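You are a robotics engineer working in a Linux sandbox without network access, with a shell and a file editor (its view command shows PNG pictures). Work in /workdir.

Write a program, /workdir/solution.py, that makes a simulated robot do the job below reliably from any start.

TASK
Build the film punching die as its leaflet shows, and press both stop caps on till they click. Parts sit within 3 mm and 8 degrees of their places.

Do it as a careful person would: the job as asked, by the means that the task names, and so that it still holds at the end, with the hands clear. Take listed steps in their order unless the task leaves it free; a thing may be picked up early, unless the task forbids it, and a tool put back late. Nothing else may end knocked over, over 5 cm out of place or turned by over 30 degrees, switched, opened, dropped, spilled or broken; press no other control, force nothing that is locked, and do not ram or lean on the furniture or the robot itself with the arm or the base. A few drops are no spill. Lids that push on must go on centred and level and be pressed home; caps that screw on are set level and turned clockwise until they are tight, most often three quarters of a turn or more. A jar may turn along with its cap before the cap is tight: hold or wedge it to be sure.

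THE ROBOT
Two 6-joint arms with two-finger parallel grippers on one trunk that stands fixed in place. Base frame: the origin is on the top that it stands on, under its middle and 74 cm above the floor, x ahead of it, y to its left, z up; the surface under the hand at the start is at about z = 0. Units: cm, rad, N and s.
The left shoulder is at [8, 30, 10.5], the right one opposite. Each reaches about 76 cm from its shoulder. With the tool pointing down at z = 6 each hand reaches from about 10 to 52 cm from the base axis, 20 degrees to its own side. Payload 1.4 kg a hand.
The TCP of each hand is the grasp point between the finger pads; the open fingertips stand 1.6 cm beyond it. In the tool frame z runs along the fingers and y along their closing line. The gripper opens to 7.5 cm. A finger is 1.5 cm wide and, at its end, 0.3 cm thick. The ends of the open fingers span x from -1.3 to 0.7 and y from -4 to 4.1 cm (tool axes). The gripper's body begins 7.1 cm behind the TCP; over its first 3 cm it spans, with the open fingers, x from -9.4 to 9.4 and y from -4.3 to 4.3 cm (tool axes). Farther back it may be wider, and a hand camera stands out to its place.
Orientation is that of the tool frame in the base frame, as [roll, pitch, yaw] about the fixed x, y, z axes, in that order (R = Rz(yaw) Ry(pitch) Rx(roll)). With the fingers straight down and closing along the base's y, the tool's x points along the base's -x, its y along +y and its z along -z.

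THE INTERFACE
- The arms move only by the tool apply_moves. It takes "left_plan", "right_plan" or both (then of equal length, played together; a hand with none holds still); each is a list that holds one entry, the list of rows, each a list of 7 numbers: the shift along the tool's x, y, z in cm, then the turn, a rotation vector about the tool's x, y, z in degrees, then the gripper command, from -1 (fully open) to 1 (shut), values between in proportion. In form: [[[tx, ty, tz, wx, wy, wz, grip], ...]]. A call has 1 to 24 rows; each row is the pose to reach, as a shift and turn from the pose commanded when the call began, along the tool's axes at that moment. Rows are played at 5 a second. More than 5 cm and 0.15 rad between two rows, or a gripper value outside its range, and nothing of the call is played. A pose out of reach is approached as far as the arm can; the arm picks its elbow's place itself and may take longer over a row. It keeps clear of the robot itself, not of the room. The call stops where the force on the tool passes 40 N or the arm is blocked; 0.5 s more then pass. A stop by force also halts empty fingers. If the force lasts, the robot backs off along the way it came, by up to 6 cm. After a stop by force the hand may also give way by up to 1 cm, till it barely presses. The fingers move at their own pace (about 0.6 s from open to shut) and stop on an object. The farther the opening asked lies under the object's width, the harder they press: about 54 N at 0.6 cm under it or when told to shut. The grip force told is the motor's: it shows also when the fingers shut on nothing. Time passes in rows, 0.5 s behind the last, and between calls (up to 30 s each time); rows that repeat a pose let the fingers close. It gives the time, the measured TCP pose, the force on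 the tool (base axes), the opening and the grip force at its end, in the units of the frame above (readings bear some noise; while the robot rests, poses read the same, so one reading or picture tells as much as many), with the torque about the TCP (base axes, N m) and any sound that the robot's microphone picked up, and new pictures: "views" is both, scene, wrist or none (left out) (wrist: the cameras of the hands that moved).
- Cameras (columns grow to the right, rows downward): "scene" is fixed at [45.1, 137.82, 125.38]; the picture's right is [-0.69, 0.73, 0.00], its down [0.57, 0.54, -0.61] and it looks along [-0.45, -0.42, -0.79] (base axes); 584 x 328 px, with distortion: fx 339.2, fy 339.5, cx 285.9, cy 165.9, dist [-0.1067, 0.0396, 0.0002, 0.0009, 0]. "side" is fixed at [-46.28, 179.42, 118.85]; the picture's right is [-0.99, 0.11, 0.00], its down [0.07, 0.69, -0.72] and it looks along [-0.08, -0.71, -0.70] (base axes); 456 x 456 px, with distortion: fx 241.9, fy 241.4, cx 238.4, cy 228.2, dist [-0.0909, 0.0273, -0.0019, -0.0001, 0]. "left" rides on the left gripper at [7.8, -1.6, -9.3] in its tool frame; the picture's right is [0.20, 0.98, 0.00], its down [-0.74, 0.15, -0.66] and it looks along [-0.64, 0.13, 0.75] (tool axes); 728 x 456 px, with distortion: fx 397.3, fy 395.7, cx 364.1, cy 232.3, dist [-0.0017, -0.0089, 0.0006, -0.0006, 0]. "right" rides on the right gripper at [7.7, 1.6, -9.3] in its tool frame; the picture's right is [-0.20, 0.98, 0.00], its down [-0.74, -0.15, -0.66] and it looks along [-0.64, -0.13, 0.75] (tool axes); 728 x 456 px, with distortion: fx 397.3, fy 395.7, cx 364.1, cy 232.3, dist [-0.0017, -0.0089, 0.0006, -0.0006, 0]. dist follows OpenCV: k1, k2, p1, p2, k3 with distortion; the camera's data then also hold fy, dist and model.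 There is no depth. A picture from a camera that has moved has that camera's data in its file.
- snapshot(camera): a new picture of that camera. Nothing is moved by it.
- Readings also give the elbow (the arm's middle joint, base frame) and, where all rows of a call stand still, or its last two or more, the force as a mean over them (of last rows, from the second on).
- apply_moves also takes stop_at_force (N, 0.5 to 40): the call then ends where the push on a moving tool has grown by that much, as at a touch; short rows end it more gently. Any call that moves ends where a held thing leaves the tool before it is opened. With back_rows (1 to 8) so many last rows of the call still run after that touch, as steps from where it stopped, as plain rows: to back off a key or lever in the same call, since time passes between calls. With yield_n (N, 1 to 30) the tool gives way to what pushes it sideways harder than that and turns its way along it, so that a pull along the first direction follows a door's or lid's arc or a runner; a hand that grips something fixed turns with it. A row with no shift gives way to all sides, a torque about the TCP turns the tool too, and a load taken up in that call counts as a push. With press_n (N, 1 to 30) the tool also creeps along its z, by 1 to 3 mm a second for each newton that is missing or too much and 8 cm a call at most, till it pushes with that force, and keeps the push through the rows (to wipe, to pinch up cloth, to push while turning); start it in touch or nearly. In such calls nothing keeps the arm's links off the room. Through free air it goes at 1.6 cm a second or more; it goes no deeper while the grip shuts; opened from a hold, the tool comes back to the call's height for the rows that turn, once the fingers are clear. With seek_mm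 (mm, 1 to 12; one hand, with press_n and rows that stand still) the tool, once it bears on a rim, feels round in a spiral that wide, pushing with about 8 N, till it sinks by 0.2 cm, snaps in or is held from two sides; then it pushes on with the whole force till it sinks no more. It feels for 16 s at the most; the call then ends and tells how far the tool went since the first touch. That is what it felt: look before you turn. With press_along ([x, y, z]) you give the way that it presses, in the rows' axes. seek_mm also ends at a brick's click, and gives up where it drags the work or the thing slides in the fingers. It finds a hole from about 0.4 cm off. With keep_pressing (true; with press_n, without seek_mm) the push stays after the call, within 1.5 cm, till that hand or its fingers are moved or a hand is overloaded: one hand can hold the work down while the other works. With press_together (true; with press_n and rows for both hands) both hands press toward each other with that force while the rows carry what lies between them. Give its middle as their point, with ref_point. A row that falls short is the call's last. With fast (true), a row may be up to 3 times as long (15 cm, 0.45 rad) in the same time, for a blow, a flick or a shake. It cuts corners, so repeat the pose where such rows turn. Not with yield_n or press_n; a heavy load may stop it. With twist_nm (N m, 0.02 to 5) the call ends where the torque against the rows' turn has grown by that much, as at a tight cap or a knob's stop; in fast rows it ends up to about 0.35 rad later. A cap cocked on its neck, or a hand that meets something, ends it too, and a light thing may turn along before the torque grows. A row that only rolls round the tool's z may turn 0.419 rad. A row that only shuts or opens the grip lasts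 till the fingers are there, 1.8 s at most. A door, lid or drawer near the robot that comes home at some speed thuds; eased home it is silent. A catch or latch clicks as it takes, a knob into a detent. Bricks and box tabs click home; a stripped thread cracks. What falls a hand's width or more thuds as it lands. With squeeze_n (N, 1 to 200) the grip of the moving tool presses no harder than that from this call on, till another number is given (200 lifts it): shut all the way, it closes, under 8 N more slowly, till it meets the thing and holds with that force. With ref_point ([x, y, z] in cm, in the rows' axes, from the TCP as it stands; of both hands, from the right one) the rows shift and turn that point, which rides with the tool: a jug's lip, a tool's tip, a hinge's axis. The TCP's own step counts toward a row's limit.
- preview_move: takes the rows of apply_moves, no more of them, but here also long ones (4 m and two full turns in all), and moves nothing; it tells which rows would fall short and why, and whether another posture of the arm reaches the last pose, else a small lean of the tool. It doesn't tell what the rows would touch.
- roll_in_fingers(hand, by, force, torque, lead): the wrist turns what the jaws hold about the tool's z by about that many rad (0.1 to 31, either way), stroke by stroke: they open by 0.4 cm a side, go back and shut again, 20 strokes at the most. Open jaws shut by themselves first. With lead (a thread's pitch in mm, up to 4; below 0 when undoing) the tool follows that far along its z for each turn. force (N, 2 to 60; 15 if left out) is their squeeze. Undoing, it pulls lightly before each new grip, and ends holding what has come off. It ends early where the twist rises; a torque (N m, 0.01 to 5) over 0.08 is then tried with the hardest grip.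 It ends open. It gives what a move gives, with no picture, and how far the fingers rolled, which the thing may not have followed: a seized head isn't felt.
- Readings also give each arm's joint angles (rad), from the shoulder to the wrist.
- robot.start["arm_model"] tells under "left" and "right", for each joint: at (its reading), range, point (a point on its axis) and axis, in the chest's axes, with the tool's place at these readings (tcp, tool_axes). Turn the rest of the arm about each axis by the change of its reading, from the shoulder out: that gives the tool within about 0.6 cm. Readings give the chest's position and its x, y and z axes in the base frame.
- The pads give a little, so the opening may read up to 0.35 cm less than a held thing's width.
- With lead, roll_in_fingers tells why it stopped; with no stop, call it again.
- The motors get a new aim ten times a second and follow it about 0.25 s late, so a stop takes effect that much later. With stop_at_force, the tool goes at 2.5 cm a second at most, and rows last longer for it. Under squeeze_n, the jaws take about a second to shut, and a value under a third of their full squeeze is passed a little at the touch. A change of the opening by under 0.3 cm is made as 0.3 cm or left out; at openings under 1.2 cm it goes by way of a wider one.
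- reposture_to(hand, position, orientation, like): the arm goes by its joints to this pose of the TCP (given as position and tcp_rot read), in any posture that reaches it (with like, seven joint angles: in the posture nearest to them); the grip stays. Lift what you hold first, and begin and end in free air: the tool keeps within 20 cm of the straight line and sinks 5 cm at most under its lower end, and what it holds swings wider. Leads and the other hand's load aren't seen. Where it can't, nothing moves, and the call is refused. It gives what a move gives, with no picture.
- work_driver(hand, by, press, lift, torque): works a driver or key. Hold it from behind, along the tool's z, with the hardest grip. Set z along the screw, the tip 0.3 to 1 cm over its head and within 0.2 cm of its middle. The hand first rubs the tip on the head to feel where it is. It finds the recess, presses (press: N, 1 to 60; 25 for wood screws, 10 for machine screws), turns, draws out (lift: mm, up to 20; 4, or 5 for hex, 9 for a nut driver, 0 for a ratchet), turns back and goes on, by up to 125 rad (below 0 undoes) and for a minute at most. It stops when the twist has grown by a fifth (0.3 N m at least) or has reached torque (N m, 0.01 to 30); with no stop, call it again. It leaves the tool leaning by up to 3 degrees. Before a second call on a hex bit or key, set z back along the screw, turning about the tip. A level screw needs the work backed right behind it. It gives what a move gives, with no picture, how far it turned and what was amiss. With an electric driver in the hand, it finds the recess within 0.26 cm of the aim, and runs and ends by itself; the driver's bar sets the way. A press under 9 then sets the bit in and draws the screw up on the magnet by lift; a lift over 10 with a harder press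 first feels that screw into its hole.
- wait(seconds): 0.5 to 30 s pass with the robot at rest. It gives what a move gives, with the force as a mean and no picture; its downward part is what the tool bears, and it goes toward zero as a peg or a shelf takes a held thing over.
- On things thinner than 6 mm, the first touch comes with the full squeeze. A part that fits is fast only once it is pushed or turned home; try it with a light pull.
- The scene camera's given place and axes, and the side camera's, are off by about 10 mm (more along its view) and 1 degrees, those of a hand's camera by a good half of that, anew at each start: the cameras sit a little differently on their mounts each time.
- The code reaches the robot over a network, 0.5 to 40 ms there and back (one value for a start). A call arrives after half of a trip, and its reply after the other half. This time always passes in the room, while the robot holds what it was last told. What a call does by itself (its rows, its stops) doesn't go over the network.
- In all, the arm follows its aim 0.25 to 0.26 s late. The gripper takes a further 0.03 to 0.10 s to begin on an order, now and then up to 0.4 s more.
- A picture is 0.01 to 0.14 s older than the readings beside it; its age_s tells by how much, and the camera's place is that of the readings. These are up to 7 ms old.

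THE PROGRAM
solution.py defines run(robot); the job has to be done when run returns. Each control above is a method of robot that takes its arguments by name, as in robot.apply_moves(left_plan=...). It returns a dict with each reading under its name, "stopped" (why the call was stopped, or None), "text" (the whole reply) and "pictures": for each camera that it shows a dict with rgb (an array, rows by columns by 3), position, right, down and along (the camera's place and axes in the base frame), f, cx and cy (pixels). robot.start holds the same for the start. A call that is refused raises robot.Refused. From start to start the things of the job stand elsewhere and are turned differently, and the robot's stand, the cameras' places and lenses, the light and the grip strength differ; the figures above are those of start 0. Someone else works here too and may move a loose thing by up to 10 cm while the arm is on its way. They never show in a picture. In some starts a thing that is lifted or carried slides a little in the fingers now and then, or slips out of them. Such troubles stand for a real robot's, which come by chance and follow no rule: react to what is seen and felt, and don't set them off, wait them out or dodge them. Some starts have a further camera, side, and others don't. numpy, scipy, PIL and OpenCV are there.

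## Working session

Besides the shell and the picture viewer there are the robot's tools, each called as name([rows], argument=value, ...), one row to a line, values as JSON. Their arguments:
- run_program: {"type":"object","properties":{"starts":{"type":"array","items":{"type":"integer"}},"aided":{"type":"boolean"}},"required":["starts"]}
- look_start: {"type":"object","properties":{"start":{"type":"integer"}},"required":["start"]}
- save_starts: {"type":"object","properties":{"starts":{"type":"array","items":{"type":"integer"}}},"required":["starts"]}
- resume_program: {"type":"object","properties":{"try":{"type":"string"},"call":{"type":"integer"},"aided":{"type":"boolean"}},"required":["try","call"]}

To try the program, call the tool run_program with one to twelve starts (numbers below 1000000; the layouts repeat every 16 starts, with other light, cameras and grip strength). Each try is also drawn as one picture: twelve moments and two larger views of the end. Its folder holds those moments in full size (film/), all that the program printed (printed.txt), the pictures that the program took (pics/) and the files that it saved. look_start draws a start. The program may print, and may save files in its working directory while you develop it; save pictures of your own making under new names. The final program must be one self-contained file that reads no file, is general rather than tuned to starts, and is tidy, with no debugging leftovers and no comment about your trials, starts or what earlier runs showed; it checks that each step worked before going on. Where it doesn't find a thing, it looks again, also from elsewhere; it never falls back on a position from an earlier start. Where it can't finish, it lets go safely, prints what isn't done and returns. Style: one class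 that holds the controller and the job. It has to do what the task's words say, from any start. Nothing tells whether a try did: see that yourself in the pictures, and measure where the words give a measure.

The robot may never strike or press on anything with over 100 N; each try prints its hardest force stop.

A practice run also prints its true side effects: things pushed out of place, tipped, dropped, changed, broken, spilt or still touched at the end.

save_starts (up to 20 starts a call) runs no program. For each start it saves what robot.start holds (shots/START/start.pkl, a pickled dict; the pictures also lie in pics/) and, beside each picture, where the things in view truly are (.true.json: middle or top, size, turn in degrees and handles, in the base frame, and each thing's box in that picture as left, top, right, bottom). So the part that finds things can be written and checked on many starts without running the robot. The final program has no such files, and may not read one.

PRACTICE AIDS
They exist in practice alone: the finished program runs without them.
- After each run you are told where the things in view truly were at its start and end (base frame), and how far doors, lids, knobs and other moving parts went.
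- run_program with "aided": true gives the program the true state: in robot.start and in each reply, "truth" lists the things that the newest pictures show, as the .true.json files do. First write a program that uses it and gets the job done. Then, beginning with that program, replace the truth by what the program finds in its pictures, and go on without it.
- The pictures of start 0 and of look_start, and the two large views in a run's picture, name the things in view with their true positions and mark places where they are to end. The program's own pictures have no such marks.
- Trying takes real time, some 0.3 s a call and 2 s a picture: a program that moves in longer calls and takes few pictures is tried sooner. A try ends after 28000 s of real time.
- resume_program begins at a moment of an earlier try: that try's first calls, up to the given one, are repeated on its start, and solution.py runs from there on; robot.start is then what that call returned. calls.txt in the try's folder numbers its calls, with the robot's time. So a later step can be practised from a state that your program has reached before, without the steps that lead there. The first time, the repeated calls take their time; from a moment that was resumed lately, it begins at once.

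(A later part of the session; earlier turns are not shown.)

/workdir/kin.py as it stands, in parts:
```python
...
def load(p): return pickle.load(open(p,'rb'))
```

run_program(starts=[1008,1009,1010,1011,1012,1013,1014,1015,1016,1017,1018,1019], aided=false)

```text
start 1008: the program ran to its end; ended at 798 s after 701 calls; force stops 0; side effects: none; picture: runs/059_start1008/film.png
truly, at the start (base frame, cm): black die plate middle [34.2, 64.0, 0.5], turned 168.0 degrees; brass guide plate middle [10.4, 52.2, 0.4], turned 57.0 degrees; red top plate middle [40.8, 29.3, 0.6], turned 58.0 degrees; window punch middle [40.3, 52.3, 1.7], turned 51.0 degrees; yellow die spring middle [13.7, 26.8, 1.9], turned -72.0 degrees; yellow die spring middle [18.9, 9.0, 1.9], turned 141.0 degrees; black stop cap middle [48.5, 12.4, 0.9], turned 107.0 degrees; black stop cap middle [39.5, 10.8, 0.9], turned -126.0 degrees; scrap tray middle [31.5, -39.0, 1.1], turned -90.0 degrees; black front bezel middle [28.0, -19.0, 3.8], turned -90.0 degrees; new screen middle [28.0, -19.0, 2.6], turned -90.0 degrees; panel back case middle [28.0, -19.0, 2.9], turned -90.0 degrees; display leaflet middle [58.9, -19.0, 13.3], turned -90.0 degrees; punching die leaflet middle [61.6, 36.2, 13.3], turned -88.0 degrees; cracked screen middle [25.5, 0.5, 1.6], turned -87.0 degrees
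truly, at the end (base frame, cm): black die plate middle [27.5, 40.5, 2.7], turned -90.0 degrees; brass guide plate middle [27.5, 40.5, 3.6], turned -90.0 degrees; red top plate middle [27.5, 40.5, 6.6], turned 90.0 degrees; window punch middle [26.8, 38.5, 4.2], turned -90.0 degrees; yellow die spring middle [27.5, 32.6, 4.1], turned -9.0 degrees; black stop cap middle [27.5, 32.7, 8.2], turned 45.0 degrees; black stop cap middle [27.5, 48.3, 8.2], turned -36.0 degrees; black front bezel middle [28.0, -19.0, 3.8], turned -90.0 degrees; new screen middle [28.0, -19.0, 2.6], turned -90.0 degrees; panel back case middle [28.0, -19.0, 2.9], turned -90.0 degrees; scrap tray middle [31.5, -39.0, 1.1], turned -90.0 degrees; display leaflet middle [58.9, -19.0, 13.3], turned -90.0 degrees; cracked screen middle [25.5, 0.5, 1.6], turned -87.0 degrees; punching die leaflet middle [61.6, 36.2, 13.3], turned -88.0 degrees
The die is built and both caps have clicked.

start 1009: the program ran to its end; ended at 844 s after 605 calls; force stops 0; side effects: none; picture: runs/059_start1009/film.png
truly, at the start (base frame, cm): black die plate middle [35.2, 36.0, 0.5], turned 3.0 degrees; brass guide plate middle [12.7, 6.4, 0.4], turned -174.0 degrees; red top plate middle [41.1, 12.6, 0.6], turned 70.0 degrees; window punch middle [25.7, 27.8, 1.7], turned 27.0 degrees; cracked screen middle [25.5, -29.5, 1.6], turned -87.0 degrees; silver thumb nut middle [28.0, -43.4, 4.9], turned -90.0 degrees; black front bezel middle [28.0, -49.0, 3.8], turned -90.0 degrees; new screen middle [28.0, -49.0, 2.6], turned -90.0 degrees; panel back case middle [28.0, -49.0, 2.9], turned -90.0 degrees; display leaflet middle [58.9, -49.0, 13.3], turned -90.0 degrees; silver thumb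 nut middle [28.0, -54.6, 4.9], turned -90.0 degrees; blue plug middle [29.9, 54.3, 0.6], turned -180.0 degrees; yellow plug middle [21.7, 53.5, 0.6], turned 180.0 degrees; punching die leaflet middle [60.2, 3.4, 13.3], turned -83.0 degrees; scrap tray middle [31.5, -69.0, 1.1], turned -90.0 degrees
truly, at the end (base frame, cm): black die plate middle [27.5, 10.5, 2.7], turned -90.0 degrees; brass guide plate middle [27.5, 10.5, 3.6], turned -90.0 degrees; red top plate middle [27.5, 10.5, 6.6], turned -90.0 degrees; window punch middle [26.7, 8.5, 4.2], turned -90.0 degrees; black stop cap middle [27.5, 18.3, 8.2], turned 25.0 degrees; cracked screen middle [25.5, -29.5, 1.6], turned -87.0 degrees; silver thumb nut middle [28.0, -43.4, 4.9], turned -90.0 degrees; black front bezel middle [28.0, -49.0, 3.8], turned -90.0 degrees; clear cover window middle [28.0, -49.0, 3.2], turned -90.0 degrees; new screen middle [28.0, -49.0, 2.6], turned -90.0 degrees; panel back case middle [28.0, -49.0, 2.9], turned -90.0 degrees; silver thumb nut middle [28.0, -54.6, 4.9], turned -90.0 degrees; yellow plug middle [21.7, 53.5, 0.6], turned 180.0 degrees; blue plug middle [29.9, 54.3, 0.6], turned -180.0 degrees; red plug middle [34.0, 56.3, 0.6], turned 180.0 degrees; display leaflet middle [58.9, -49.0, 13.3], turned -90.0 degrees
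The die is built and both caps have clicked.

start 1010: the program ran to its end; ended at 932 s after 655 calls; force stops 0; side effects: none; picture: runs/059_start1010/film.png
truly, at the start (base frame, cm): black die plate middle [36.4, 55.6, 0.5], turned 81.0 degrees; brass guide plate middle [15.8, 46.7, 0.4], turned 17.0 degrees; red top plate middle [38.5, 33.1, 0.6], turned -88.0 degrees; window punch middle [38.3, 19.4, 1.7], turned -102.0 degrees; yellow die spring middle [43.6, 2.2, 1.9], turned -87.0 degrees; yellow die spring middle [48.3, 23.4, 1.9], turned -82.0 degrees; black stop cap middle [42.9, 20.6, 0.9], turned -64.0 degrees; black front bezel middle [28.0, -29.0, 3.8], turned -90.0 degrees; silver thumb nut middle [28.0, -34.6, 4.9], turned -90.0 degrees; new screen middle [28.0, -29.0, 2.6], turned -90.0 degrees; panel back case middle [28.0, -29.0, 2.9], turned -90.0 degrees; display leaflet middle [58.9, -29.0, 13.3], turned -90.0 degrees; punching die leaflet middle [62.2, 37.5, 13.3], turned -90.0 degrees; scrap tray middle [31.5, -49.0, 1.1], turned -90.0 degrees; cracked screen middle [25.5, -9.5, 1.6], turned -87.0 degrees
truly, at the end (base frame, cm): black die plate middle [27.5, 30.5, 2.7], turned -90.0 degrees; brass guide plate middle [27.5, 30.5, 3.6], turned -90.0 degrees; red top plate middle [27.5, 30.5, 6.6], turned -90.0 degrees; window punch middle [26.8, 28.5, 4.2], turned 90.0 degrees; yellow die spring middle [27.4, 22.7, 4.1], turned -129.0 degrees; yellow die spring middle [27.4, 38.3, 4.1], turned 69.0 degrees; black stop cap middle [27.5, 22.7, 8.2], turned 41.0 degrees; silver thumb nut middle [28.0, -34.6, 4.9], turned -90.0 degrees; black front bezel middle [28.0, -29.0, 3.8], turned -90.0 degrees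; new screen middle [28.0, -29.0, 2.6], turned -90.0 degrees; panel back case middle [28.0, -29.0, 2.9], turned -90.0 degrees; cracked screen middle [25.5, -9.5, 1.6], turned -87.0 degrees; scrap tray middle [31.5, -49.0, 1.1], turned -90.0 degrees; display leaflet middle [58.9, -29.0, 13.3], turned -90.0 degrees; punching die leaflet middle [62.2, 37.5, 13.3], turned -90.0 degrees
Trying again: the spring is not where it was seen.
The die is built and both caps have clicked.

start 1011: the program ran to its end; ended at 1230 s after 838 calls; force stops 1, the hardest at 82 N; side effects: none; picture: runs/059_start1011/film.png
truly, at the start (base frame, cm): black die plate middle [13.2, 2.3, 0.5], turned 140.0 degrees; brass guide plate middle [34.0, 29.7, 0.4], turned 168.0 degrees; red top plate middle [38.5, 11.0, 0.6], turned -90.0 degrees; window punch middle [15.1, 24.4, 1.7], turned -78.0 degrees; yellow die spring middle [46.5, -1.5, 1.9], turned 104.0 degrees; yellow die spring middle [19.6, -16.4, 1.9], turned -93.0 degrees; black stop cap middle [47.7, 15.7, 0.9], turned -6.0 degrees; cracked screen middle [25.5, -29.5, 1.6], turned -87.0 degrees; black front bezel middle [28.0, -49.0, 3.8], turned -90.0 degrees; new screen middle [28.0, -49.0, 2.6], turned -90.0 degrees; panel back case middle [28.0, -49.0, 2.9], turned -90.0 degrees; punching die leaflet middle [62.3, 17.1, 13.3], turned -90.0 degrees; display leaflet middle [58.9, -49.0, 13.3], turned -90.0 degrees; scrap tray middle [31.5, -69.0, 1.1], turned -90.0 degrees
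truly, at the end (base frame, cm): black die plate middle [27.5, 10.6, 2.7], turned -90.0 degrees; brass guide plate middle [27.5, 10.5, 3.6], turned -90.0 degrees; red top plate middle [27.5, 10.5, 6.6], turned -90.0 degrees; window punch middle [26.8, 8.6, 4.2], turned -90.0 degrees; black stop cap middle [27.5, 18.3, 8.2], turned -66.0 degrees; cracked screen middle [25.5, -29.5, 1.6], turned -87.0 degrees; silver thumb nut middle [28.0, -43.4, 4.9], turned -90.0 degrees; black front bezel middle [28.0, -49.0, 3.8], turned -90.0 degrees; clear cover window middle [28.0, -49.0, 3.2], turned -90.0 degrees; new screen middle [28.0, -49.0, 2.6], turned -90.0 degrees; panel back case middle [28.0, -49.0, 2.9], turned -90.0 degrees; yellow plug middle [21.7, 53.5, 0.6], turned 180.0 degrees; blue plug middle [29.9, 54.3, 0.6], turned -180.0 degrees; black plug middle [25.8, 55.5, 0.6], turned 180.0 degrees; red plug middle [34.0, 56.3, 0.6], turned 180.0 degrees; punching die leaflet middle [62.3, 17.1, 13.3], turned -90.0 degrees
Trying again: the dowel has shifted in the fingers.
The die is built and both caps have clicked.

start 1012: the program ran to its end; ended at 936 s after 664 calls; force stops 0; side effects: none; picture: runs/059_start1012/film.png
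truly, at the start (base frame, cm): black die plate middle [37.5, 20.1, 0.5], turned -155.0 degrees; brass guide plate middle [10.2, 5.5, 0.4], turned 75.0 degrees; red top plate middle [38.0, -0.1, 0.6], turned -87.0 degrees; window punch middle [44.0, -20.5, 1.7], turned 136.0 degrees; yellow die spring middle [45.6, 12.1, 1.9], turned 103.0 degrees; black stop cap middle [39.8, -14.5, 0.9], turned -137.0 degrees; cracked screen middle [25.5, -39.5, 1.6], turned -87.0 degrees; red plug middle [34.0, 46.3, 0.6], turned 180.0 degrees; punching die leaflet middle [58.3, 6.6, 13.3], turned -90.0 degrees; black front bezel middle [28.0, -59.0, 3.8], turned -90.0 degrees; new screen middle [28.0, -59.0, 2.6], turned -90.0 degrees; panel back case middle [28.0, -59.0, 2.9], turned -90.0 degrees; display leaflet middle [58.9, -59.0, 13.3], turned -90.0 degrees; wiring chart middle [63.9, 65.2, 13.3], turned -90.0 degrees
truly, at the end (base frame, cm): black die plate middle [27.5, 0.4, 2.7], turned -90.0 degrees; brass guide plate middle [27.5, 0.5, 3.6], turned -90.0 degrees; red top plate middle [27.5, 0.5, 6.6], turned -90.0 degrees; window punch middle [26.8, -1.5, 4.2], turned -90.0 degrees; black stop cap middle [27.5, -7.3, 8.2], turned -144.0 degrees; cracked screen middle [25.5, -39.5, 1.6], turned -87.0 degrees; silver thumb nut middle [28.0, -53.4, 4.9], turned -90.0 degrees; black front bezel middle [28.0, -59.0, 3.8], turned -90.0 degrees; clear cover window middle [28.0, -59.0, 3.2], turned -90.0 degrees; new screen middle [28.0, -59.0, 2.6], turned -90.0 degrees; panel back case middle [28.0, -59.0, 2.9], turned -90.0 degrees; punching die leaflet middle [58.3, 6.6, 13.3], turned -90.0 degrees
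The die is built and both caps have clicked.

start 1013: the program ran to its end; ended at 768 s after 616 calls; force stops 0; side effects: none; picture: runs/059_start1013/film.png
truly, at the start (base frame, cm): black die plate middle [26.0, 60.5, 0.5], turned 130.0 degrees; brass guide plate middle [13.0, 45.6, 0.4], turned -73.0 degrees; red top plate middle [38.7, 54.0, 0.6], turned -91.0 degrees; window punch middle [39.0, 26.0, 1.7], turned 60.0 degrees; yellow die spring middle [49.0, 12.4, 1.9], turned 126.0 degrees; black stop cap middle [39.5, 40.1, 0.9], turned 122.0 degrees; scrap tray middle [31.5, -39.0, 1.1], turned -90.0 degrees; black front bezel middle [28.0, -19.0, 3.8], turned -90.0 degrees; display leaflet middle [58.9, -19.0, 13.3], turned -90.0 degrees; punching die leaflet middle [59.2, 42.2, 13.3], turned -82.0 degrees; cracked screen middle [25.5, 0.5, 1.6], turned -87.0 degrees
truly, at the end (base frame, cm): black die plate middle [27.5, 40.5, 2.7], turned -90.0 degrees; brass guide plate middle [27.6, 40.5, 3.6], turned -90.0 degrees; red top plate middle [27.5, 40.5, 6.6], turned -90.0 degrees; window punch middle [26.8, 38.6, 4.2], turned 90.0 degrees; yellow die spring middle [27.4, 32.7, 4.1], turned -41.0 degrees; black stop cap middle [27.5, 48.3, 8.2], turned 137.0 degrees; black stop cap middle [27.5, 32.7, 8.2], turned -3.0 degrees; black front bezel middle [28.0, -19.0, 3.8], turned -90.0 degrees; scrap tray middle [31.5, -39.0, 1.1], turned -90.0 degrees; display leaflet middle [58.9, -19.0, 13.3], turned -90.0 degrees; punching die leaflet middle [59.2, 42.2, 13.3], turned -82.0 degrees
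The die is built and both caps have clicked.

start 1014: the program ran to its end; ended at 870 s after 606 calls; force stops 0; side effects: none; picture: runs/059_start1014/film.png
truly, at the start (base frame, cm): black die plate middle [38.8, 36.4, 0.5], turned 89.0 degrees; brass guide plate middle [21.8, 41.4, 0.4], turned 65.0 degrees; red top plate middle [41.8, 12.4, 0.6], turned -75.0 degrees; window punch middle [10.3, 1.1, 1.7], turned 43.0 degrees; square punch middle [52.6, -1.3, 1.7], turned -123.0 degrees; yellow die spring middle [33.7, 9.8, 1.9], turned 46.0 degrees; yellow die spring middle [5.9, 13.2, 1.9], turned 15.0 degrees; black stop cap middle [38.0, 25.1, 0.9], turned 64.0 degrees; black stop cap middle [47.1, -7.3, 0.9], turned -12.0 degrees; silver thumb nut middle [28.0, -33.4, 4.9], turned -90.0 degrees; black front bezel middle [28.0, -39.0, 3.8], turned -90.0 degrees; clear cover window middle [28.0, -39.0, 3.2], turned -90.0 degrees; new screen middle [28.0, -39.0, 2.6], turned -90.0 degrees; panel back case middle [28.0, -39.0, 2.9], turned -90.0 degrees; cracked screen middle [25.5, -19.5, 1.6], turned -87.0 degrees; punching die leaflet middle [60.1, 24.2, 13.3], turned -96.0 degrees
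truly, at the end (base frame, cm): black die plate middle [27.5, 20.5, 2.7], turned -90.0 degrees; brass guide plate middle [27.5, 20.5, 3.6], turned -90.0 degrees; red top plate middle [27.5, 20.5, 6.6], turned -90.0 degrees; window punch middle [26.8, 18.6, 4.2], turned 90.0 degrees; yellow die spring middle [27.5, 12.7, 4.1], turned -16.0 degrees; black stop cap middle [27.5, 28.3, 8.2], turned 3.0 degrees; black stop cap middle [27.5, 12.7, 8.2], turned -103.0 degrees; silver thumb nut middle [28.0, -33.4, 4.9], turned -90.0 degrees; black front bezel middle [28.0, -39.0, 3.8], turned -90.0 degrees; clear cover window middle [28.0, -39.0, 3.2], turned -90.0 degrees; new screen middle [28.0, -39.0, 2.6], turned -90.0 degrees; silver thumb nut middle [28.0, -44.6, 4.9], turned -90.0 degrees; panel back case middle [28.0, -39.0, 2.9], turned -90.0 degrees; cracked screen middle [25.5, -19.5, 1.6], turned -87.0 degrees; display leaflet middle [58.9, -39.0, 13.3], turned -90.0 degrees; punching die leaflet middle [60.1, 24.2, 13.3], turned -96.0 degrees
The die is built and both caps have clicked.

start 1015: the program ran to its end; ended at 902 s after 662 calls; force stops 0; side effects: none; picture: runs/059_start1015/film.png
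truly, at the start (base frame, cm): black die plate middle [32.2, 23.4, 0.5], turned 108.0 degrees; brass guide plate middle [17.6, 21.3, 0.4], turned 164.0 degrees; red top plate middle [42.7, 3.4, 0.6], turned -80.0 degrees; window punch middle [40.2, -17.8, 1.7], turned -163.0 degrees; square punch middle [54.6, -19.9, 1.7], turned 85.0 degrees; pilot punch middle [47.0, -12.9, 1.7], turned 24.0 degrees; yellow die spring middle [14.1, -1.9, 1.9], turned 38.0 degrees; yellow die spring middle [20.6, -11.8, 1.9], turned 4.0 degrees; black stop cap middle [51.0, -22.3, 0.9], turned 17.0 degrees; cracked screen middle [25.5, -39.5, 1.6], turned -87.0 degrees; red plug middle [34.0, 46.3, 0.6], turned 180.0 degrees; blue plug middle [29.9, 44.3, 0.6], turned -180.0 degrees; silver thumb nut middle [28.0, -53.4, 4.9], turned -90.0 degrees; punching die leaflet middle [61.3, 9.6, 13.3], turned -88.0 degrees; black front bezel middle [28.0, -59.0, 3.8], turned -90.0 degrees; new screen middle [28.0, -59.0, 2.6], turned -90.0 degrees
truly, at the end (base frame, cm): black die plate middle [27.5, 0.5, 2.7], turned -90.0 degrees; brass guide plate middle [27.5, 0.5, 3.6], turned -90.0 degrees; red top plate middle [27.5, 0.5, 6.6], turned -90.0 degrees; window punch middle [26.8, -1.5, 4.2], turned -90.0 degrees; black stop cap middle [27.5, 8.3, 8.2], turned -33.0 degrees; black stop cap middle [27.5, -7.3, 8.2], turned 47.0 degrees; cracked screen middle [25.5, -39.5, 1.6], turned -87.0 degrees; silver thumb nut middle [28.0, -53.4, 4.9], turned -90.0 degrees; black front bezel middle [28.0, -59.0, 3.8], turned -90.0 degrees; clear cover window middle [28.0, -59.0, 3.2], turned -90.0 degrees; new screen middle [28.0, -59.0, 2.6], turned -90.0 degrees; panel back case middle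 [28.0, -59.0, 2.9], turned -90.0 degrees; silver thumb nut middle [28.0, -64.6, 4.9], turned -90.0 degrees; punching die leaflet middle [61.3, 9.6, 13.3], turned -88.0 degrees; display leaflet middle [58.9, -59.0, 13.3], turned -90.0 degrees
The die is built and both caps have clicked.

start 1016: the program ran to its end; ended at 903 s after 609 calls; force stops 0; side effects: none; picture: runs/059_start1016/film.png
truly, at the start (base frame, cm): black die plate middle [32.4, 19.5, 0.5], turned 71.0 degrees; brass guide plate middle [13.5, 3.7, 0.4], turned 109.0 degrees; red top plate middle [43.7, 4.1, 0.6], turned -86.0 degrees; window punch middle [43.2, -33.8, 1.7], turned 30.0 degrees; yellow die spring middle [38.7, -20.5, 1.9], turned -87.0 degrees; yellow die spring middle [6.2, -10.1, 1.9], turned -156.0 degrees; black stop cap middle [36.9, 7.6, 0.9], turned -21.0 degrees; black stop cap middle [42.5, -23.3, 0.9], turned 6.0 degrees; cracked screen middle [25.5, -39.5, 1.6], turned -87.0 degrees; red plug middle [34.0, 46.3, 0.6], turned 180.0 degrees; blue plug middle [29.9, 44.3, 0.6], turned -180.0 degrees; black plug middle [25.8, 45.5, 0.6], turned 180.0 degrees; yellow plug middle [21.7, 43.5, 0.6], turned 180.0 degrees; silver thumb nut middle [28.0, -53.4, 4.9], turned -90.0 degrees; green plug middle [17.6, 44.8, 0.6], turned 180.0 degrees; black front bezel middle [28.0, -59.0, 3.8], turned -90.0 degrees
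truly, at the end (base frame, cm): black die plate middle [27.5, 0.5, 2.7], turned -90.0 degrees; brass guide plate middle [27.5, 0.5, 3.6], turned -90.0 degrees; red top plate middle [27.5, 0.5, 6.6], turned -90.0 degrees; window punch middle [26.8, -1.5, 4.2], turned 90.0 degrees; yellow die spring middle [27.5, -7.4, 4.1], turned 82.0 degrees; yellow die spring middle [27.5, 8.4, 4.1], turned 101.0 degrees; black stop cap middle [27.5, 8.3, 8.2], turned -5.0 degrees; black stop cap middle [27.5, -7.3, 8.2], turned 38.0 degrees; cracked screen middle [25.5, -39.5, 1.6], turned -87.0 degrees; blue plug middle [29.9, 44.3, 0.6], turned -180.0 degrees; yellow plug middle [21.7, 43.5, 0.6], turned 180.0 degrees; black plug middle [25.8, 45.5, 0.6], turned 180.0 degrees; red plug middle [34.0, 46.3, 0.6], turned 180.0 degrees; green plug middle [17.6, 44.8, 0.6], turned 180.0 degrees; silver thumb nut middle [28.0, -53.4, 4.9], turned -90.0 degrees; black front bezel middle [28.0, -59.0, 3.8], turned -90.0 degrees
The die is built and both caps have clicked.

start 1017: the program ran to its end; ended at 909 s after 626 calls; force stops 0; side effects: none; picture: runs/059_start1017/film.png
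truly, at the start (base frame, cm): black die plate middle [34.0, 23.4, 0.5], turned -74.0 degrees; brass guide plate middle [18.0, 19.4, 0.4], turned 128.0 degrees; red top plate middle [41.8, 2.8, 0.6], turned -72.0 degrees; window punch middle [38.5, -12.8, 1.7], turned -53.0 degrees; yellow die spring middle [15.6, 5.8, 1.9], turned -165.0 degrees; yellow die spring middle [17.5, -18.1, 1.9], turned 105.0 degrees; black stop cap middle [33.2, 2.6, 0.9], turned -24.0 degrees; black stop cap middle [37.1, -20.7, 0.9], turned -35.0 degrees; cracked screen middle [25.5, -39.5, 1.6], turned -87.0 degrees; red plug middle [34.0, 46.3, 0.6], turned 180.0 degrees; blue plug middle [29.9, 44.3, 0.6], turned -180.0 degrees; black plug middle [25.8, 45.5, 0.6], turned 180.0 degrees; yellow plug middle [21.7, 43.5, 0.6], turned 180.0 degrees; silver thumb nut middle [28.0, -53.4, 4.9], turned -90.0 degrees; green plug middle [17.6, 44.8, 0.6], turned 180.0 degrees; punching die leaflet middle [59.2, -3.8, 13.3], turned -91.0 degrees
truly, at the end (base frame, cm): black die plate middle [27.5, 0.4, 2.7], turned -90.0 degrees; brass guide plate middle [27.5, 0.5, 3.6], turned -90.0 degrees; red top plate middle [27.5, 0.5, 6.6], turned 90.0 degrees; window punch middle [26.8, -1.5, 4.2], turned 90.0 degrees; yellow die spring middle [27.5, 8.4, 4.1], turned -113.0 degrees; yellow die spring middle [27.5, -7.4, 4.1], turned 114.0 degrees; black stop cap middle [27.5, 8.3, 8.2], turned -176.0 degrees; black stop cap middle [27.5, -7.3, 8.2], turned -21.0 degrees; cracked screen middle [25.5, -39.5, 1.6], turned -87.0 degrees; blue plug middle [29.9, 44.3, 0.6], turned -180.0 degrees; yellow plug middle [21.7, 43.5, 0.6], turned 180.0 degrees; black plug middle [25.8, 45.5, 0.6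], turned 180.0 degrees; green plug middle [17.6, 44.8, 0.6], turned 180.0 degrees; silver thumb nut middle [28.0, -53.4, 4.9], turned -90.0 degrees; black front bezel middle [28.0, -59.0, 3.8], turned -90.0 degrees; clear cover window middle [28.0, -59.0, 3.2], turned -90.0 degrees
The die is built and both caps have clicked.

start 1018: the program ran to its end; ended at 966 s after 651 calls; force stops 0; side effects: none; picture: runs/059_start1018/film.png
truly, at the start (base frame, cm): black die plate middle [36.0, 55.6, 0.5], turned -132.0 degrees; brass guide plate middle [9.2, 49.2, 0.4], turned 42.0 degrees; red top plate middle [40.2, 36.7, 0.6], turned 110.0 degrees; window punch middle [17.6, 16.2, 1.7], turned 128.0 degrees; square punch middle [51.1, 7.0, 1.7], turned -64.0 degrees; yellow die spring middle [41.1, 18.5, 1.9], turned 98.0 degrees; black stop cap middle [38.1, 23.7, 0.9], turned -128.0 degrees; black front bezel middle [28.0, -29.0, 3.8], turned -90.0 degrees; new screen middle [28.0, -29.0, 2.6], turned -90.0 degrees; display leaflet middle [58.9, -29.0, 13.3], turned -90.0 degrees; punching die leaflet middle [61.0, 32.5, 13.3], turned -92.0 degrees; scrap tray middle [31.5, -49.0, 1.1], turned -90.0 degrees; cracked screen middle [25.5, -9.5, 1.6], turned -87.0 degrees
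truly, at the end (base frame, cm): black die plate middle [27.6, 30.5, 2.7], turned -90.0 degrees; brass guide plate middle [27.6, 30.5, 3.6], turned -90.0 degrees; red top plate middle [27.5, 30.5, 6.6], turned 90.0 degrees; window punch middle [26.8, 28.6, 4.2], turned -90.0 degrees; yellow die spring middle [27.5, 22.8, 4.1], turned -157.0 degrees; black stop cap middle [27.5, 22.7, 8.2], turned 155.0 degrees; silver thumb nut middle [28.0, -34.6, 4.9], turned -90.0 degrees; black front bezel middle [28.0, -29.0, 3.8], turned -90.0 degrees; cracked screen middle [25.5, -9.5, 1.6], turned -87.0 degrees; scrap tray middle [31.5, -49.0, 1.1], turned -90.0 degrees; display leaflet middle [58.9, -29.0, 13.3], turned -90.0 degrees; punching die leaflet middle [61.0, 32.5, 13.3], turned -92.0 degrees
Trying again: the spring slipped out of the fingers.
Trying again: the cap has shifted in the fingers.
The die is built and both caps have clicked.

start 1019: the program ran to its end; ended at 805 s after 616 calls; force stops 0; side effects: none; picture: runs/059_start1019/film.png
truly, at the start (base frame, cm): black die plate middle [41.7, 30.2, 0.5], turned -116.0 degrees; brass guide plate middle [13.8, 7.7, 0.4], turned -4.0 degrees; red top plate middle [29.2, 39.7, 0.6], turned 93.0 degrees; window punch middle [33.1, 25.2, 1.7], turned -44.0 degrees; yellow die spring middle [15.8, 18.4, 1.9], turned 55.0 degrees; yellow die spring middle [18.8, -2.4, 1.9], turned -11.0 degrees; black stop cap middle [45.2, 15.0, 0.9], turned 93.0 degrees; cracked screen middle [25.5, -29.5, 1.6], turned -87.0 degrees; silver thumb nut middle [28.0, -43.4, 4.9], turned -90.0 degrees; black front bezel middle [28.0, -49.0, 3.8], turned -90.0 degrees; clear cover window middle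 [28.0, -49.0, 3.2], turned -90.0 degrees; new screen middle [28.0, -49.0, 2.6], turned -90.0 degrees; panel back case middle [28.0, -49.0, 2.9], turned -90.0 degrees; display leaflet middle [58.9, -49.0, 13.3], turned -90.0 degrees; punching die leaflet middle [61.1, 10.7, 13.3], turned -88.0 degrees; blue plug middle [29.9, 54.3, 0.6], turned -180.0 degrees
truly, at the end (base frame, cm): black die plate middle [27.5, 10.5, 2.7], turned -90.0 degrees; brass guide plate middle [27.5, 10.5, 3.6], turned -90.0 degrees; red top plate middle [27.5, 10.5, 6.6], turned 90.0 degrees; window punch middle [26.8, 8.5, 4.2], turned -90.0 degrees; yellow die spring middle [27.5, 2.7, 4.1], turned 53.0 degrees; black stop cap middle [27.5, 18.3, 8.2], turned 3.0 degrees; cracked screen middle [25.5, -29.5, 1.6], turned -87.0 degrees; silver thumb nut middle [28.0, -43.4, 4.9], turned -90.0 degrees; black front bezel middle [28.0, -49.0, 3.8], turned -90.0 degrees; clear cover window middle [28.0, -49.0, 3.2], turned -90.0 degrees; new screen middle [28.0, -49.0, 2.6], turned -90.0 degrees; panel back case middle [28.0, -49.0, 2.9], turned -90.0 degrees; silver thumb nut middle [28.0, -54.6, 4.9], turned -90.0 degrees; yellow plug middle [21.7, 53.5, 0.6], turned 180.0 degrees; blue plug middle [29.9, 54.3, 0.6], turned -180.0 degrees; display leaflet middle [58.9, -49.0, 13.3], turned -90.0 degrees
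The die is built and both caps have clicked.
```

```bash
cd /workdir && cp solution.py fallback3.py && ls runs/059_start1011 runs/059_start1011/film && ls runs/059_start1011/pics | wc -l && cat runs/059_start1011/printed.txt && grep -n -i "stop\|force" runs/059_start1011/calls.txt | grep -v "stop_at_force" | head -20; head -5 runs/059_start1011/calls.txt
```

```text
runs/059_start1011:
calls.txt
film
film.png
pics
printed.txt
solution.py

runs/059_start1011/film:
00_0s.png
01_49s.png
02_95s.png
03_141s.png
04_198s.png
05_286s.png
06_398s.png
07_555s.png
08_772s.png
09_905s.png
10_1056s.png
11_1230s.png
360
Trying again: the dowel has shifted in the fingers.
The die is built and both caps have clicked.
1 1.8 s apply_moves
2 3.6 s apply_moves
3 8.3 s apply_moves
4 8.4 s snapshot
5 10.5 s apply_moves
```

View /workdir/runs/059_start1011/film.png

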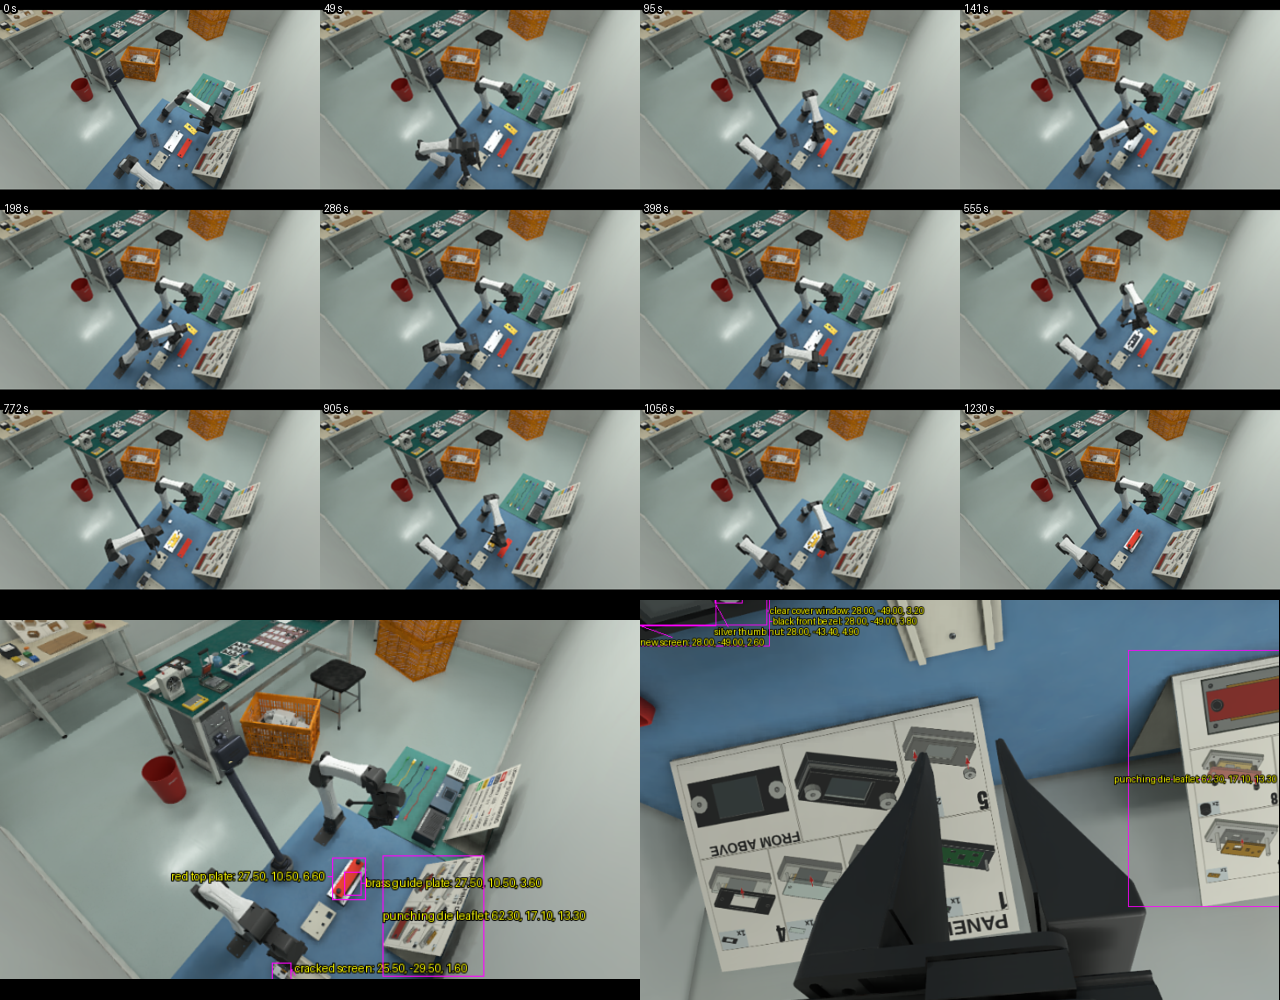

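```bash
cd /workdir && ls runs/059_start1011/pics | head -8; cat runs/059_start1011/pics/$(ls runs/059_start1011/pics | grep json | sed -n 20p); echo; awk '{print $4}' runs/059_start1011/calls.txt | sort | uniq -c; awk 'NF>4' runs/059_start1011/calls.txt | head; python3 - <<'E'
import json,glob,numpy as np
for f in sorted(glob.glob('/workdir/runs/059_start1011/pics/*.json')):
    j=json.load(open(f))
    print(f.split('/')[-1][:-5], j.get('time_s'), np.round(j['position'],1), np.round(j['along'],2), end=' | ')
E
```

```text
000_left.json
000_left.png
000_right.json
000_right.png
000_scene.json
000_scene.png
000_side.json
000_side.png
{"position": [25.03, 22.63, 16.32], "right": [0.9178, 0.397, 0.0109], "down": [0.2934, -0.6963, 0.6551], "along": [0.2676, -0.598, -0.7555], "f": 397.3, "cx": 364.1, "cy": 232.3, "fy": 395.7, "dist": [-0.0017, -0.0089, 0.0006, -0.0006, 0], "model": "radial", "age_s": 0.032}
    607 apply_moves
     55 preview_move
    176 snapshot
000_left None [32.1 28.  21.2] [ 0.63  0.13 -0.76] | 000_right None [ 32.1 -28.1  21.7] [ 0.62 -0.13 -0.77] | 000_scene None [ 46.2 -39.1 128.5] [-0.33  0.49 -0.81] | 000_side None [-124.2  -71.6  109.2] [ 0.48  0.68 -0.54] | 005_left None [33.1 22.  40.8] [-0.01  0.21 -0.98] | 007_left None [24.1  8.2 41. ] [ 0.1   0.17 -0.98] | 009_left None [12.9  2.5 41. ] [ 0.16  0.1  -0.98] | 013_left None [27.8 15.5 40. ] [-0.15 -0.37 -0.92] | 016_left None [32.  28.8 40.1] [ 0.07 -0.38 -0.92] | 018_left None [28.2 43.7 40.2] [ 0.28 -0.28 -0.92] | 021_right None [ 33.1 -22.2  40.7] [-0.01 -0.21 -0.98] | 023_right None [24.  -8.4 40.8] [ 0.11 -0.17 -0.98] | 025_right None [12.7 -2.8 40.9] [ 0.17 -0.1  -0.98] | 029_right None [ 27.7 -15.7  39.9] [-0.14  0.38 -0.92] | 032_right None [ 31.8 -28.8  39.8] [ 0.07  0.38 -0.92] | 034_right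 None [ 27.9 -43.8  40. ] [ 0.28  0.28 -0.92] | 042_left None [31.3 -4.7 16.3] [-0.59 -0.26 -0.76] | 045_left None [31.4 -5.3 15.9] [-0.6  -0.25 -0.76] | 049_left None [31.4 -5.3 13.4] [-0.6  -0.26 -0.76] | 057_left None [25.  22.6 16.3] [ 0.27 -0.6  -0.76] | 061_left None [24.8 22.5 15.6] [ 0.26 -0.59 -0.76] | 063_left None [24.9 22.5 15.5] [ 0.26 -0.6  -0.76] | 066_left None [24.9 22.5 15.5] [ 0.26 -0.6  -0.76] | 070_left None [24.8 22.6 14.4] [ 0.26 -0.6  -0.75] | 074_left None [24.8 22.5 13.8] [ 0.26 -0.6  -0.76] | 077_left None [25.1 22.4 16.5] [ 0.25 -0.59 -0.77] | 088_right None [17.8 -7.5 14.7] [ 0.49 -0.48 -0.72] | 090_right None [18.4 -7.2 14.8] [ 0.49 -0.48 -0.72] | 094_right None [18.5 -7.3 12.2] [ 0.5  -0.48 -0.72] | 102_right None [24.1 -1.8 16.2] [ 0.31  0.55 -0.78] | 106_right None [24.4 -1.5 16. ] [ 0.31  0.55 -0.77] | 111_right None [24.2 -1.5 15.7] [ 0.31  0.56 -0.77] | 113_right None [24.2 -1.4 15.7] [ 0.32  0.56 -0.77] | 118_right None [24.3 -1.6 16.2] [ 0.31  0.56 -0.77] | 122_right None [24.4 -1.6 16. ] [ 0.31  0.56 -0.77] | 126_right None [24.4 -1.7 15.9] [ 0.32  0.56 -0.76] | 129_right None [24.4 -1.9 15.4] [ 0.32  0.56 -0.76] | 136_right None [23.4 -3.1 15. ] [ 0.34  0.58 -0.74] | 142_right None [24.3 -1.6 16.1] [ 0.31  0.56 -0.77] | 146_right None [24.4 -1.5 15.8] [ 0.31  0.56 -0.77] | 149_right None [24.4 -1.5 15.4] [ 0.31  0.56 -0.77] | 158_right None [23.8 -1.8 13. ] [ 0.34  0.61 -0.72] | 167_right None [24.4 -1.6 16. ] [ 0.31  0.56 -0.77] | 175_right None [  6.2 -16.   16.9] [ 0.67 -0.02 -0.75] | 189_right None [ 16.7 -22.9  16.2] [-0.18  0.59 -0.79] | 201_right None [  6.6 -16.5  15.4] [ 0.67  0.02 -0.74] | 203_right None [  6.3 -16.2  12. ] [ 0.67 -0.01 -0.74] | 211_right None [  6.4 -15.9  10.9] [ 0.67 -0.01 -0.74] | 217_right None [ 6.6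 -9.9 15.3] [ 0.65  0.16 -0.75] | 235_right None [14.4 -9.  19. ] [-0.08  0.07 -0.99] | 238_right None [14.5 -8.9 15.6] [-0.08  0.05 -1.  ] | 246_right None [14.5 -8.8 14.8] [-0.09  0.06 -0.99] | 254_right None [ 34.1 -19.    6.8] [0.16 0.99 0.04] | 270_right None [33.6  2.  14.8] [ 0.21 -0.67 -0.71] | 276_right None [33.7  1.9 14.6] [ 0.2  -0.68 -0.71] | 280_right None [33.6  1.9 14.7] [ 0.21 -0.67 -0.72] | 289_right None [33.8  2.  12.2] [ 0.21 -0.67 -0.71] | 297_right None [24.4 -1.5 16.5] [ 0.32  0.55 -0.77] | 301_right None [24.4 -1.5 16.2] [ 0.31  0.56 -0.77] | 305_right None [24.4 -1.5 16.1] [ 0.32  0.56 -0.76] | 309_right None [24.4 -1.5 15.7] [ 0.32  0.56 -0.77] | 314_right None [24.4 -1.4 16.4] [ 0.31  0.56 -0.77] | 318_right None [24.4 -1.3 16.3] [ 0.32  0.56 -0.77] | 323_right None [24.3 -1.4 16. ] [ 0.31  0.57 -0.76] | 326_right None [24.3 -1.5 15.4] [ 0.31  0.57 -0.76] | 329_right None [24.  -2.  13.7] [ 0.34  0.6  -0.72] | 331_right None [24.  -2.  13.7] [ 0.34  0.6  -0.72] | 334_right None [24.  -2.  16.3] [ 0.34  0.6  -0.73] | 343_left None [ 9.5  4.1 17.9] [ 0.35 -0.14 -0.93] | 345_left None [ 9.7  3.8 15.1] [ 0.34 -0.16 -0.93] | 348_left None [ 9.9  3.9 13.6] [ 0.33 -0.15 -0.93] | 358_left None [28.8  6.2 19.2] [-0.09  0.37 -0.92] | 362_left None [28.5  6.4 18.3] [-0.09  0.37 -0.92] | 365_left None [28.6  6.4 18.1] [-0.09  0.36 -0.93] | 368_left None [28.5  6.3 15.7] [-0.1   0.37 -0.93] | 373_left None [28.4  6.4 15.7] [-0.09  0.36 -0.93] | 376_left None [28.6  6.4 17.4] [-0.09  0.36 -0.93] | 382_left None [22.4  4.2 17.1] [ 0.41  0.53 -0.74] | 388_left None [22.5  4.  17.4] [ 0.41  0.54 -0.74] | 400_left None [26.3 30.4 15.6] [ 0.66 -0.03 -0.75] | 403_left None [26.4 30.4 12. ] [ 0.65 -0.04 -0.76] | 407_left None [26.4 30.1 11. ] [ 0.65 -0.04 -0.76] |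 416_left None [27.7 42.1 16.2] [ 0.08 -0.64 -0.77] | 432_left None [28.9 26.4 15.3] [-0.09  0.67 -0.74] | 434_left None [28.7 26.4 11.7] [-0.09  0.68 -0.73] | 436_left None [28.8 26.3 10.6] [-0.09  0.68 -0.73] | 447_left None [26.9 18.  17.3] [ 0.1  -0.65 -0.76] | 451_left None [26.8 18.  16.6] [ 0.1  -0.65 -0.76] | 455_left None [26.8 17.8 16.3] [ 0.1  -0.65 -0.76] | 458_left None [26.7 17.9 14.4] [ 0.1  -0.65 -0.76] | 460_left None [26.7 18.  14.3] [ 0.1  -0.65 -0.75] | 463_left None [26.8 18.  16. ] [ 0.1  -0.64 -0.76] | 472_left None [26.  -9.1 15.4] [ 0.42  0.53 -0.73] | 475_left None [26.4 -8.9 14.4] [ 0.41  0.53 -0.74] | 484_left None [26.4 -9.1 13. ] [ 0.42  0.53 -0.74] | 492_left None [23.9 19.7 18.3] [ 0.41 -0.5  -0.76] | 496_left None [24.  19.8 17.6] [ 0.41 -0.51 -0.76] | 500_left None [23.9 19.6 17.3] [ 0.41 -0.51 -0.76] | 503_left None [23.9 19.7 15.5] [ 0.41 -0.51 -0.75] | 505_left None [23.9 19.6 15.5] [ 0.41 -0.51 -0.75] | 508_left None [24.  19.6 17.9] [ 0.4  -0.5  -0.77] | 522_right None [ 45.9 -12.4  16. ] [-0.3   0.54 -0.79] | 524_right None [ 45.9 -12.2  15.5] [-0.28  0.55 -0.79] | 533_right None [ 45.6 -12.2  13.5] [-0.27  0.55 -0.79] | 539_right None [22.  -1.3 18. ] [-0.61  0.11 -0.78] | 555_left None [ 5.6 -0.5 15.3] [ 0.66  0.09 -0.74] | 557_left None [ 5.8 -1.1 14.5] [ 0.67  0.1  -0.74] | 565_left None [ 5.6 -1.  13. ] [ 0.67  0.08 -0.74] | 571_left None [26.7 19.1 18.2] [ 0.1  -0.64 -0.76] | 575_left None [26.5 19.2 17.7] [ 0.11 -0.65 -0.75] | 579_left None [26.5 19.  17.5] [ 0.11 -0.65 -0.76] | 582_left None [26.4 19.1 15.7] [ 0.11 -0.65 -0.76] | 584_left None [26.4 19.2 15.7] [ 0.11 -0.65 -0.76] | 587_left None [26.5 19.1 17.9] [ 0.1  -0.64 -0.76] | 597_left None [ 7.7 21.7 15.6] [ 0.61  0.25 -0.75] | 599_left None [ 7.8 21.7 14.6] [ 0.62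  0.24 -0.75] | 607_left None [ 7.8 21.7 12.7] [ 0.62  0.24 -0.75] | 614_left None [19.2  7.4 17.7] [ 0.67  0.11 -0.74] | 618_left None [19.1  7.4 17.2] [ 0.66  0.1  -0.74] | 622_left None [19.   7.4 17. ] [ 0.66  0.1  -0.74] | 624_left None [19.1  7.4 16.9] [ 0.67  0.1  -0.74] | 627_left None [19.1  7.4 16.6] [ 0.67  0.1  -0.73] | 632_left None [19.1  7.2 17.3] [ 0.67  0.1  -0.74] | 636_left None [19.   7.3 17. ] [ 0.67  0.1  -0.74] | 639_left None [19.   7.3 16.7] [ 0.67  0.09 -0.74] | 642_left None [19.   7.3 17.3] [ 0.67  0.1  -0.74] | 646_left None [19.   7.4 16.9] [ 0.67  0.1  -0.74] | 650_left None [19.   7.3 17. ] [ 0.67  0.1  -0.73] | 653_left None [18.9  7.5 15.2] [ 0.67  0.09 -0.73] | 655_left None [19.   7.4 15.2] [ 0.67  0.09 -0.74] | 659_left None [19.4  7.1 17.3] [ 0.66  0.11 -0.75] | 667_left None [45.4 -8.2 16.3] [ 0.05  0.54 -0.84] | 669_left None [45.4 -8.3 16.7] [ 0.07  0.53 -0.84] | 680_left None [45.7 -8.  14.1] [ 0.06  0.53 -0.85] | 686_left None [28.6 12.1 23.4] [-0.09  0.53 -0.84] | 691_left None [28.4 11.9 22.6] [-0.09  0.53 -0.84] | 695_left None [28.3 11.9 22.4] [-0.09  0.53 -0.84] | 697_left None [28.4 11.8 18.7] [-0.09  0.53 -0.84] | 701_left None [28.2 11.9 15.9] [-0.08  0.52 -0.85] | 704_left None [28.2 11.7 18.4] [-0.08  0.54 -0.84] | 713_right None [ 25.5 -19.5  17.4] [-0.43  0.22 -0.88] | 716_right None [ 25.5 -19.5  17.1] [-0.43  0.22 -0.88] | 724_right None [ 25.5 -19.5  14.7] [-0.43  0.22 -0.88] | 732_right None [26.4  8.7 22.8] [ 0.15 -0.55 -0.82] | 736_right None [26.3  8.8 22.4] [ 0.15 -0.55 -0.82] | 740_right None [26.1  8.8 22.1] [ 0.16 -0.55 -0.82] | 744_right None [26.   8.8 22.1] [ 0.16 -0.55 -0.82] | 746_right None [26.   8.7 18.4] [ 0.17 -0.55 -0.82] | 750_right None [26.1  8.8 15.4] [ 0.16 -0.54 -0.83] | 753_right None [25.8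  9.1 17.9] [ 0.17 -0.56 -0.81] | 763_left None [37.9 18.3 15.8] [ 0.09 -0.64 -0.76] | 766_left None [38.  18.3 12.7] [ 0.09 -0.64 -0.76] | 770_left None [37.9 18.3 11.3] [ 0.09 -0.64 -0.76] | 777_left None [27.  18.  20.5] [ 0.09 -0.64 -0.76] | 781_left None [26.9 18.1 20.3] [ 0.1  -0.64 -0.76] | 785_left None [26.9 18.1 20. ] [ 0.09 -0.64 -0.76] | 788_left None [27.  18.2 19.7] [ 0.09 -0.64 -0.76] | 794_left None [27.  18.  20.4] [ 0.09 -0.65 -0.76] | 796_left None [26.9 18.  20. ] [ 0.09 -0.64 -0.76] | 799_left None [26.8 18.  17.2] [ 0.1  -0.64 -0.76] | 801_left None [26.8 18.  17.2] [ 0.1  -0.64 -0.76] | 804_left None [26.9 17.9 19. ] [ 0.09 -0.64 -0.76] | 813_left None [48.5  7.3 15.5] [-0.08  0.67 -0.74] | 816_left None [48.6  7.3 13.1] [-0.08  0.67 -0.74] | 824_left None [48.5  7.4 11.1] [-0.07  0.67 -0.74] | 830_left None [21.3 13.3 20.7] [ 0.52  0.42 -0.75] | 834_left None [21.4 13.5 20.1] [ 0.51  0.41 -0.75] | 837_left None [21.4 13.5 20. ] [ 0.51  0.41 -0.76] | 841_left None [21.4 13.3 19.9] [ 0.52  0.41 -0.75] | 845_left None [21.2 13.4 18.5] [ 0.52  0.4  -0.75] | 847_left None [21.3 13.5 18.3] [ 0.52  0.4  -0.75] | 850_left None [21.6 13.2 20.4] [ 0.51  0.41 -0.76] | 860_right None [ 22.2 -16.7  16.2] [-0.34  0.51 -0.79] | 863_right None [ 22.2 -16.5  13.9] [-0.33  0.52 -0.79] | 871_right None [ 22.2 -16.4  12.1] [-0.33  0.52 -0.79] | 878_right None [25.4 10.  20.3] [ 0.22 -0.66 -0.71] | 882_right None [25.6 10.2 19.6] [ 0.21 -0.67 -0.71] | 885_right None [25.5 10.  18.4] [ 0.22 -0.66 -0.72] | 887_right None [25.3  9.7 18.2] [ 0.22 -0.63 -0.74] | 890_right None [25.2  9.8 20.3] [ 0.22 -0.63 -0.74] | 
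```

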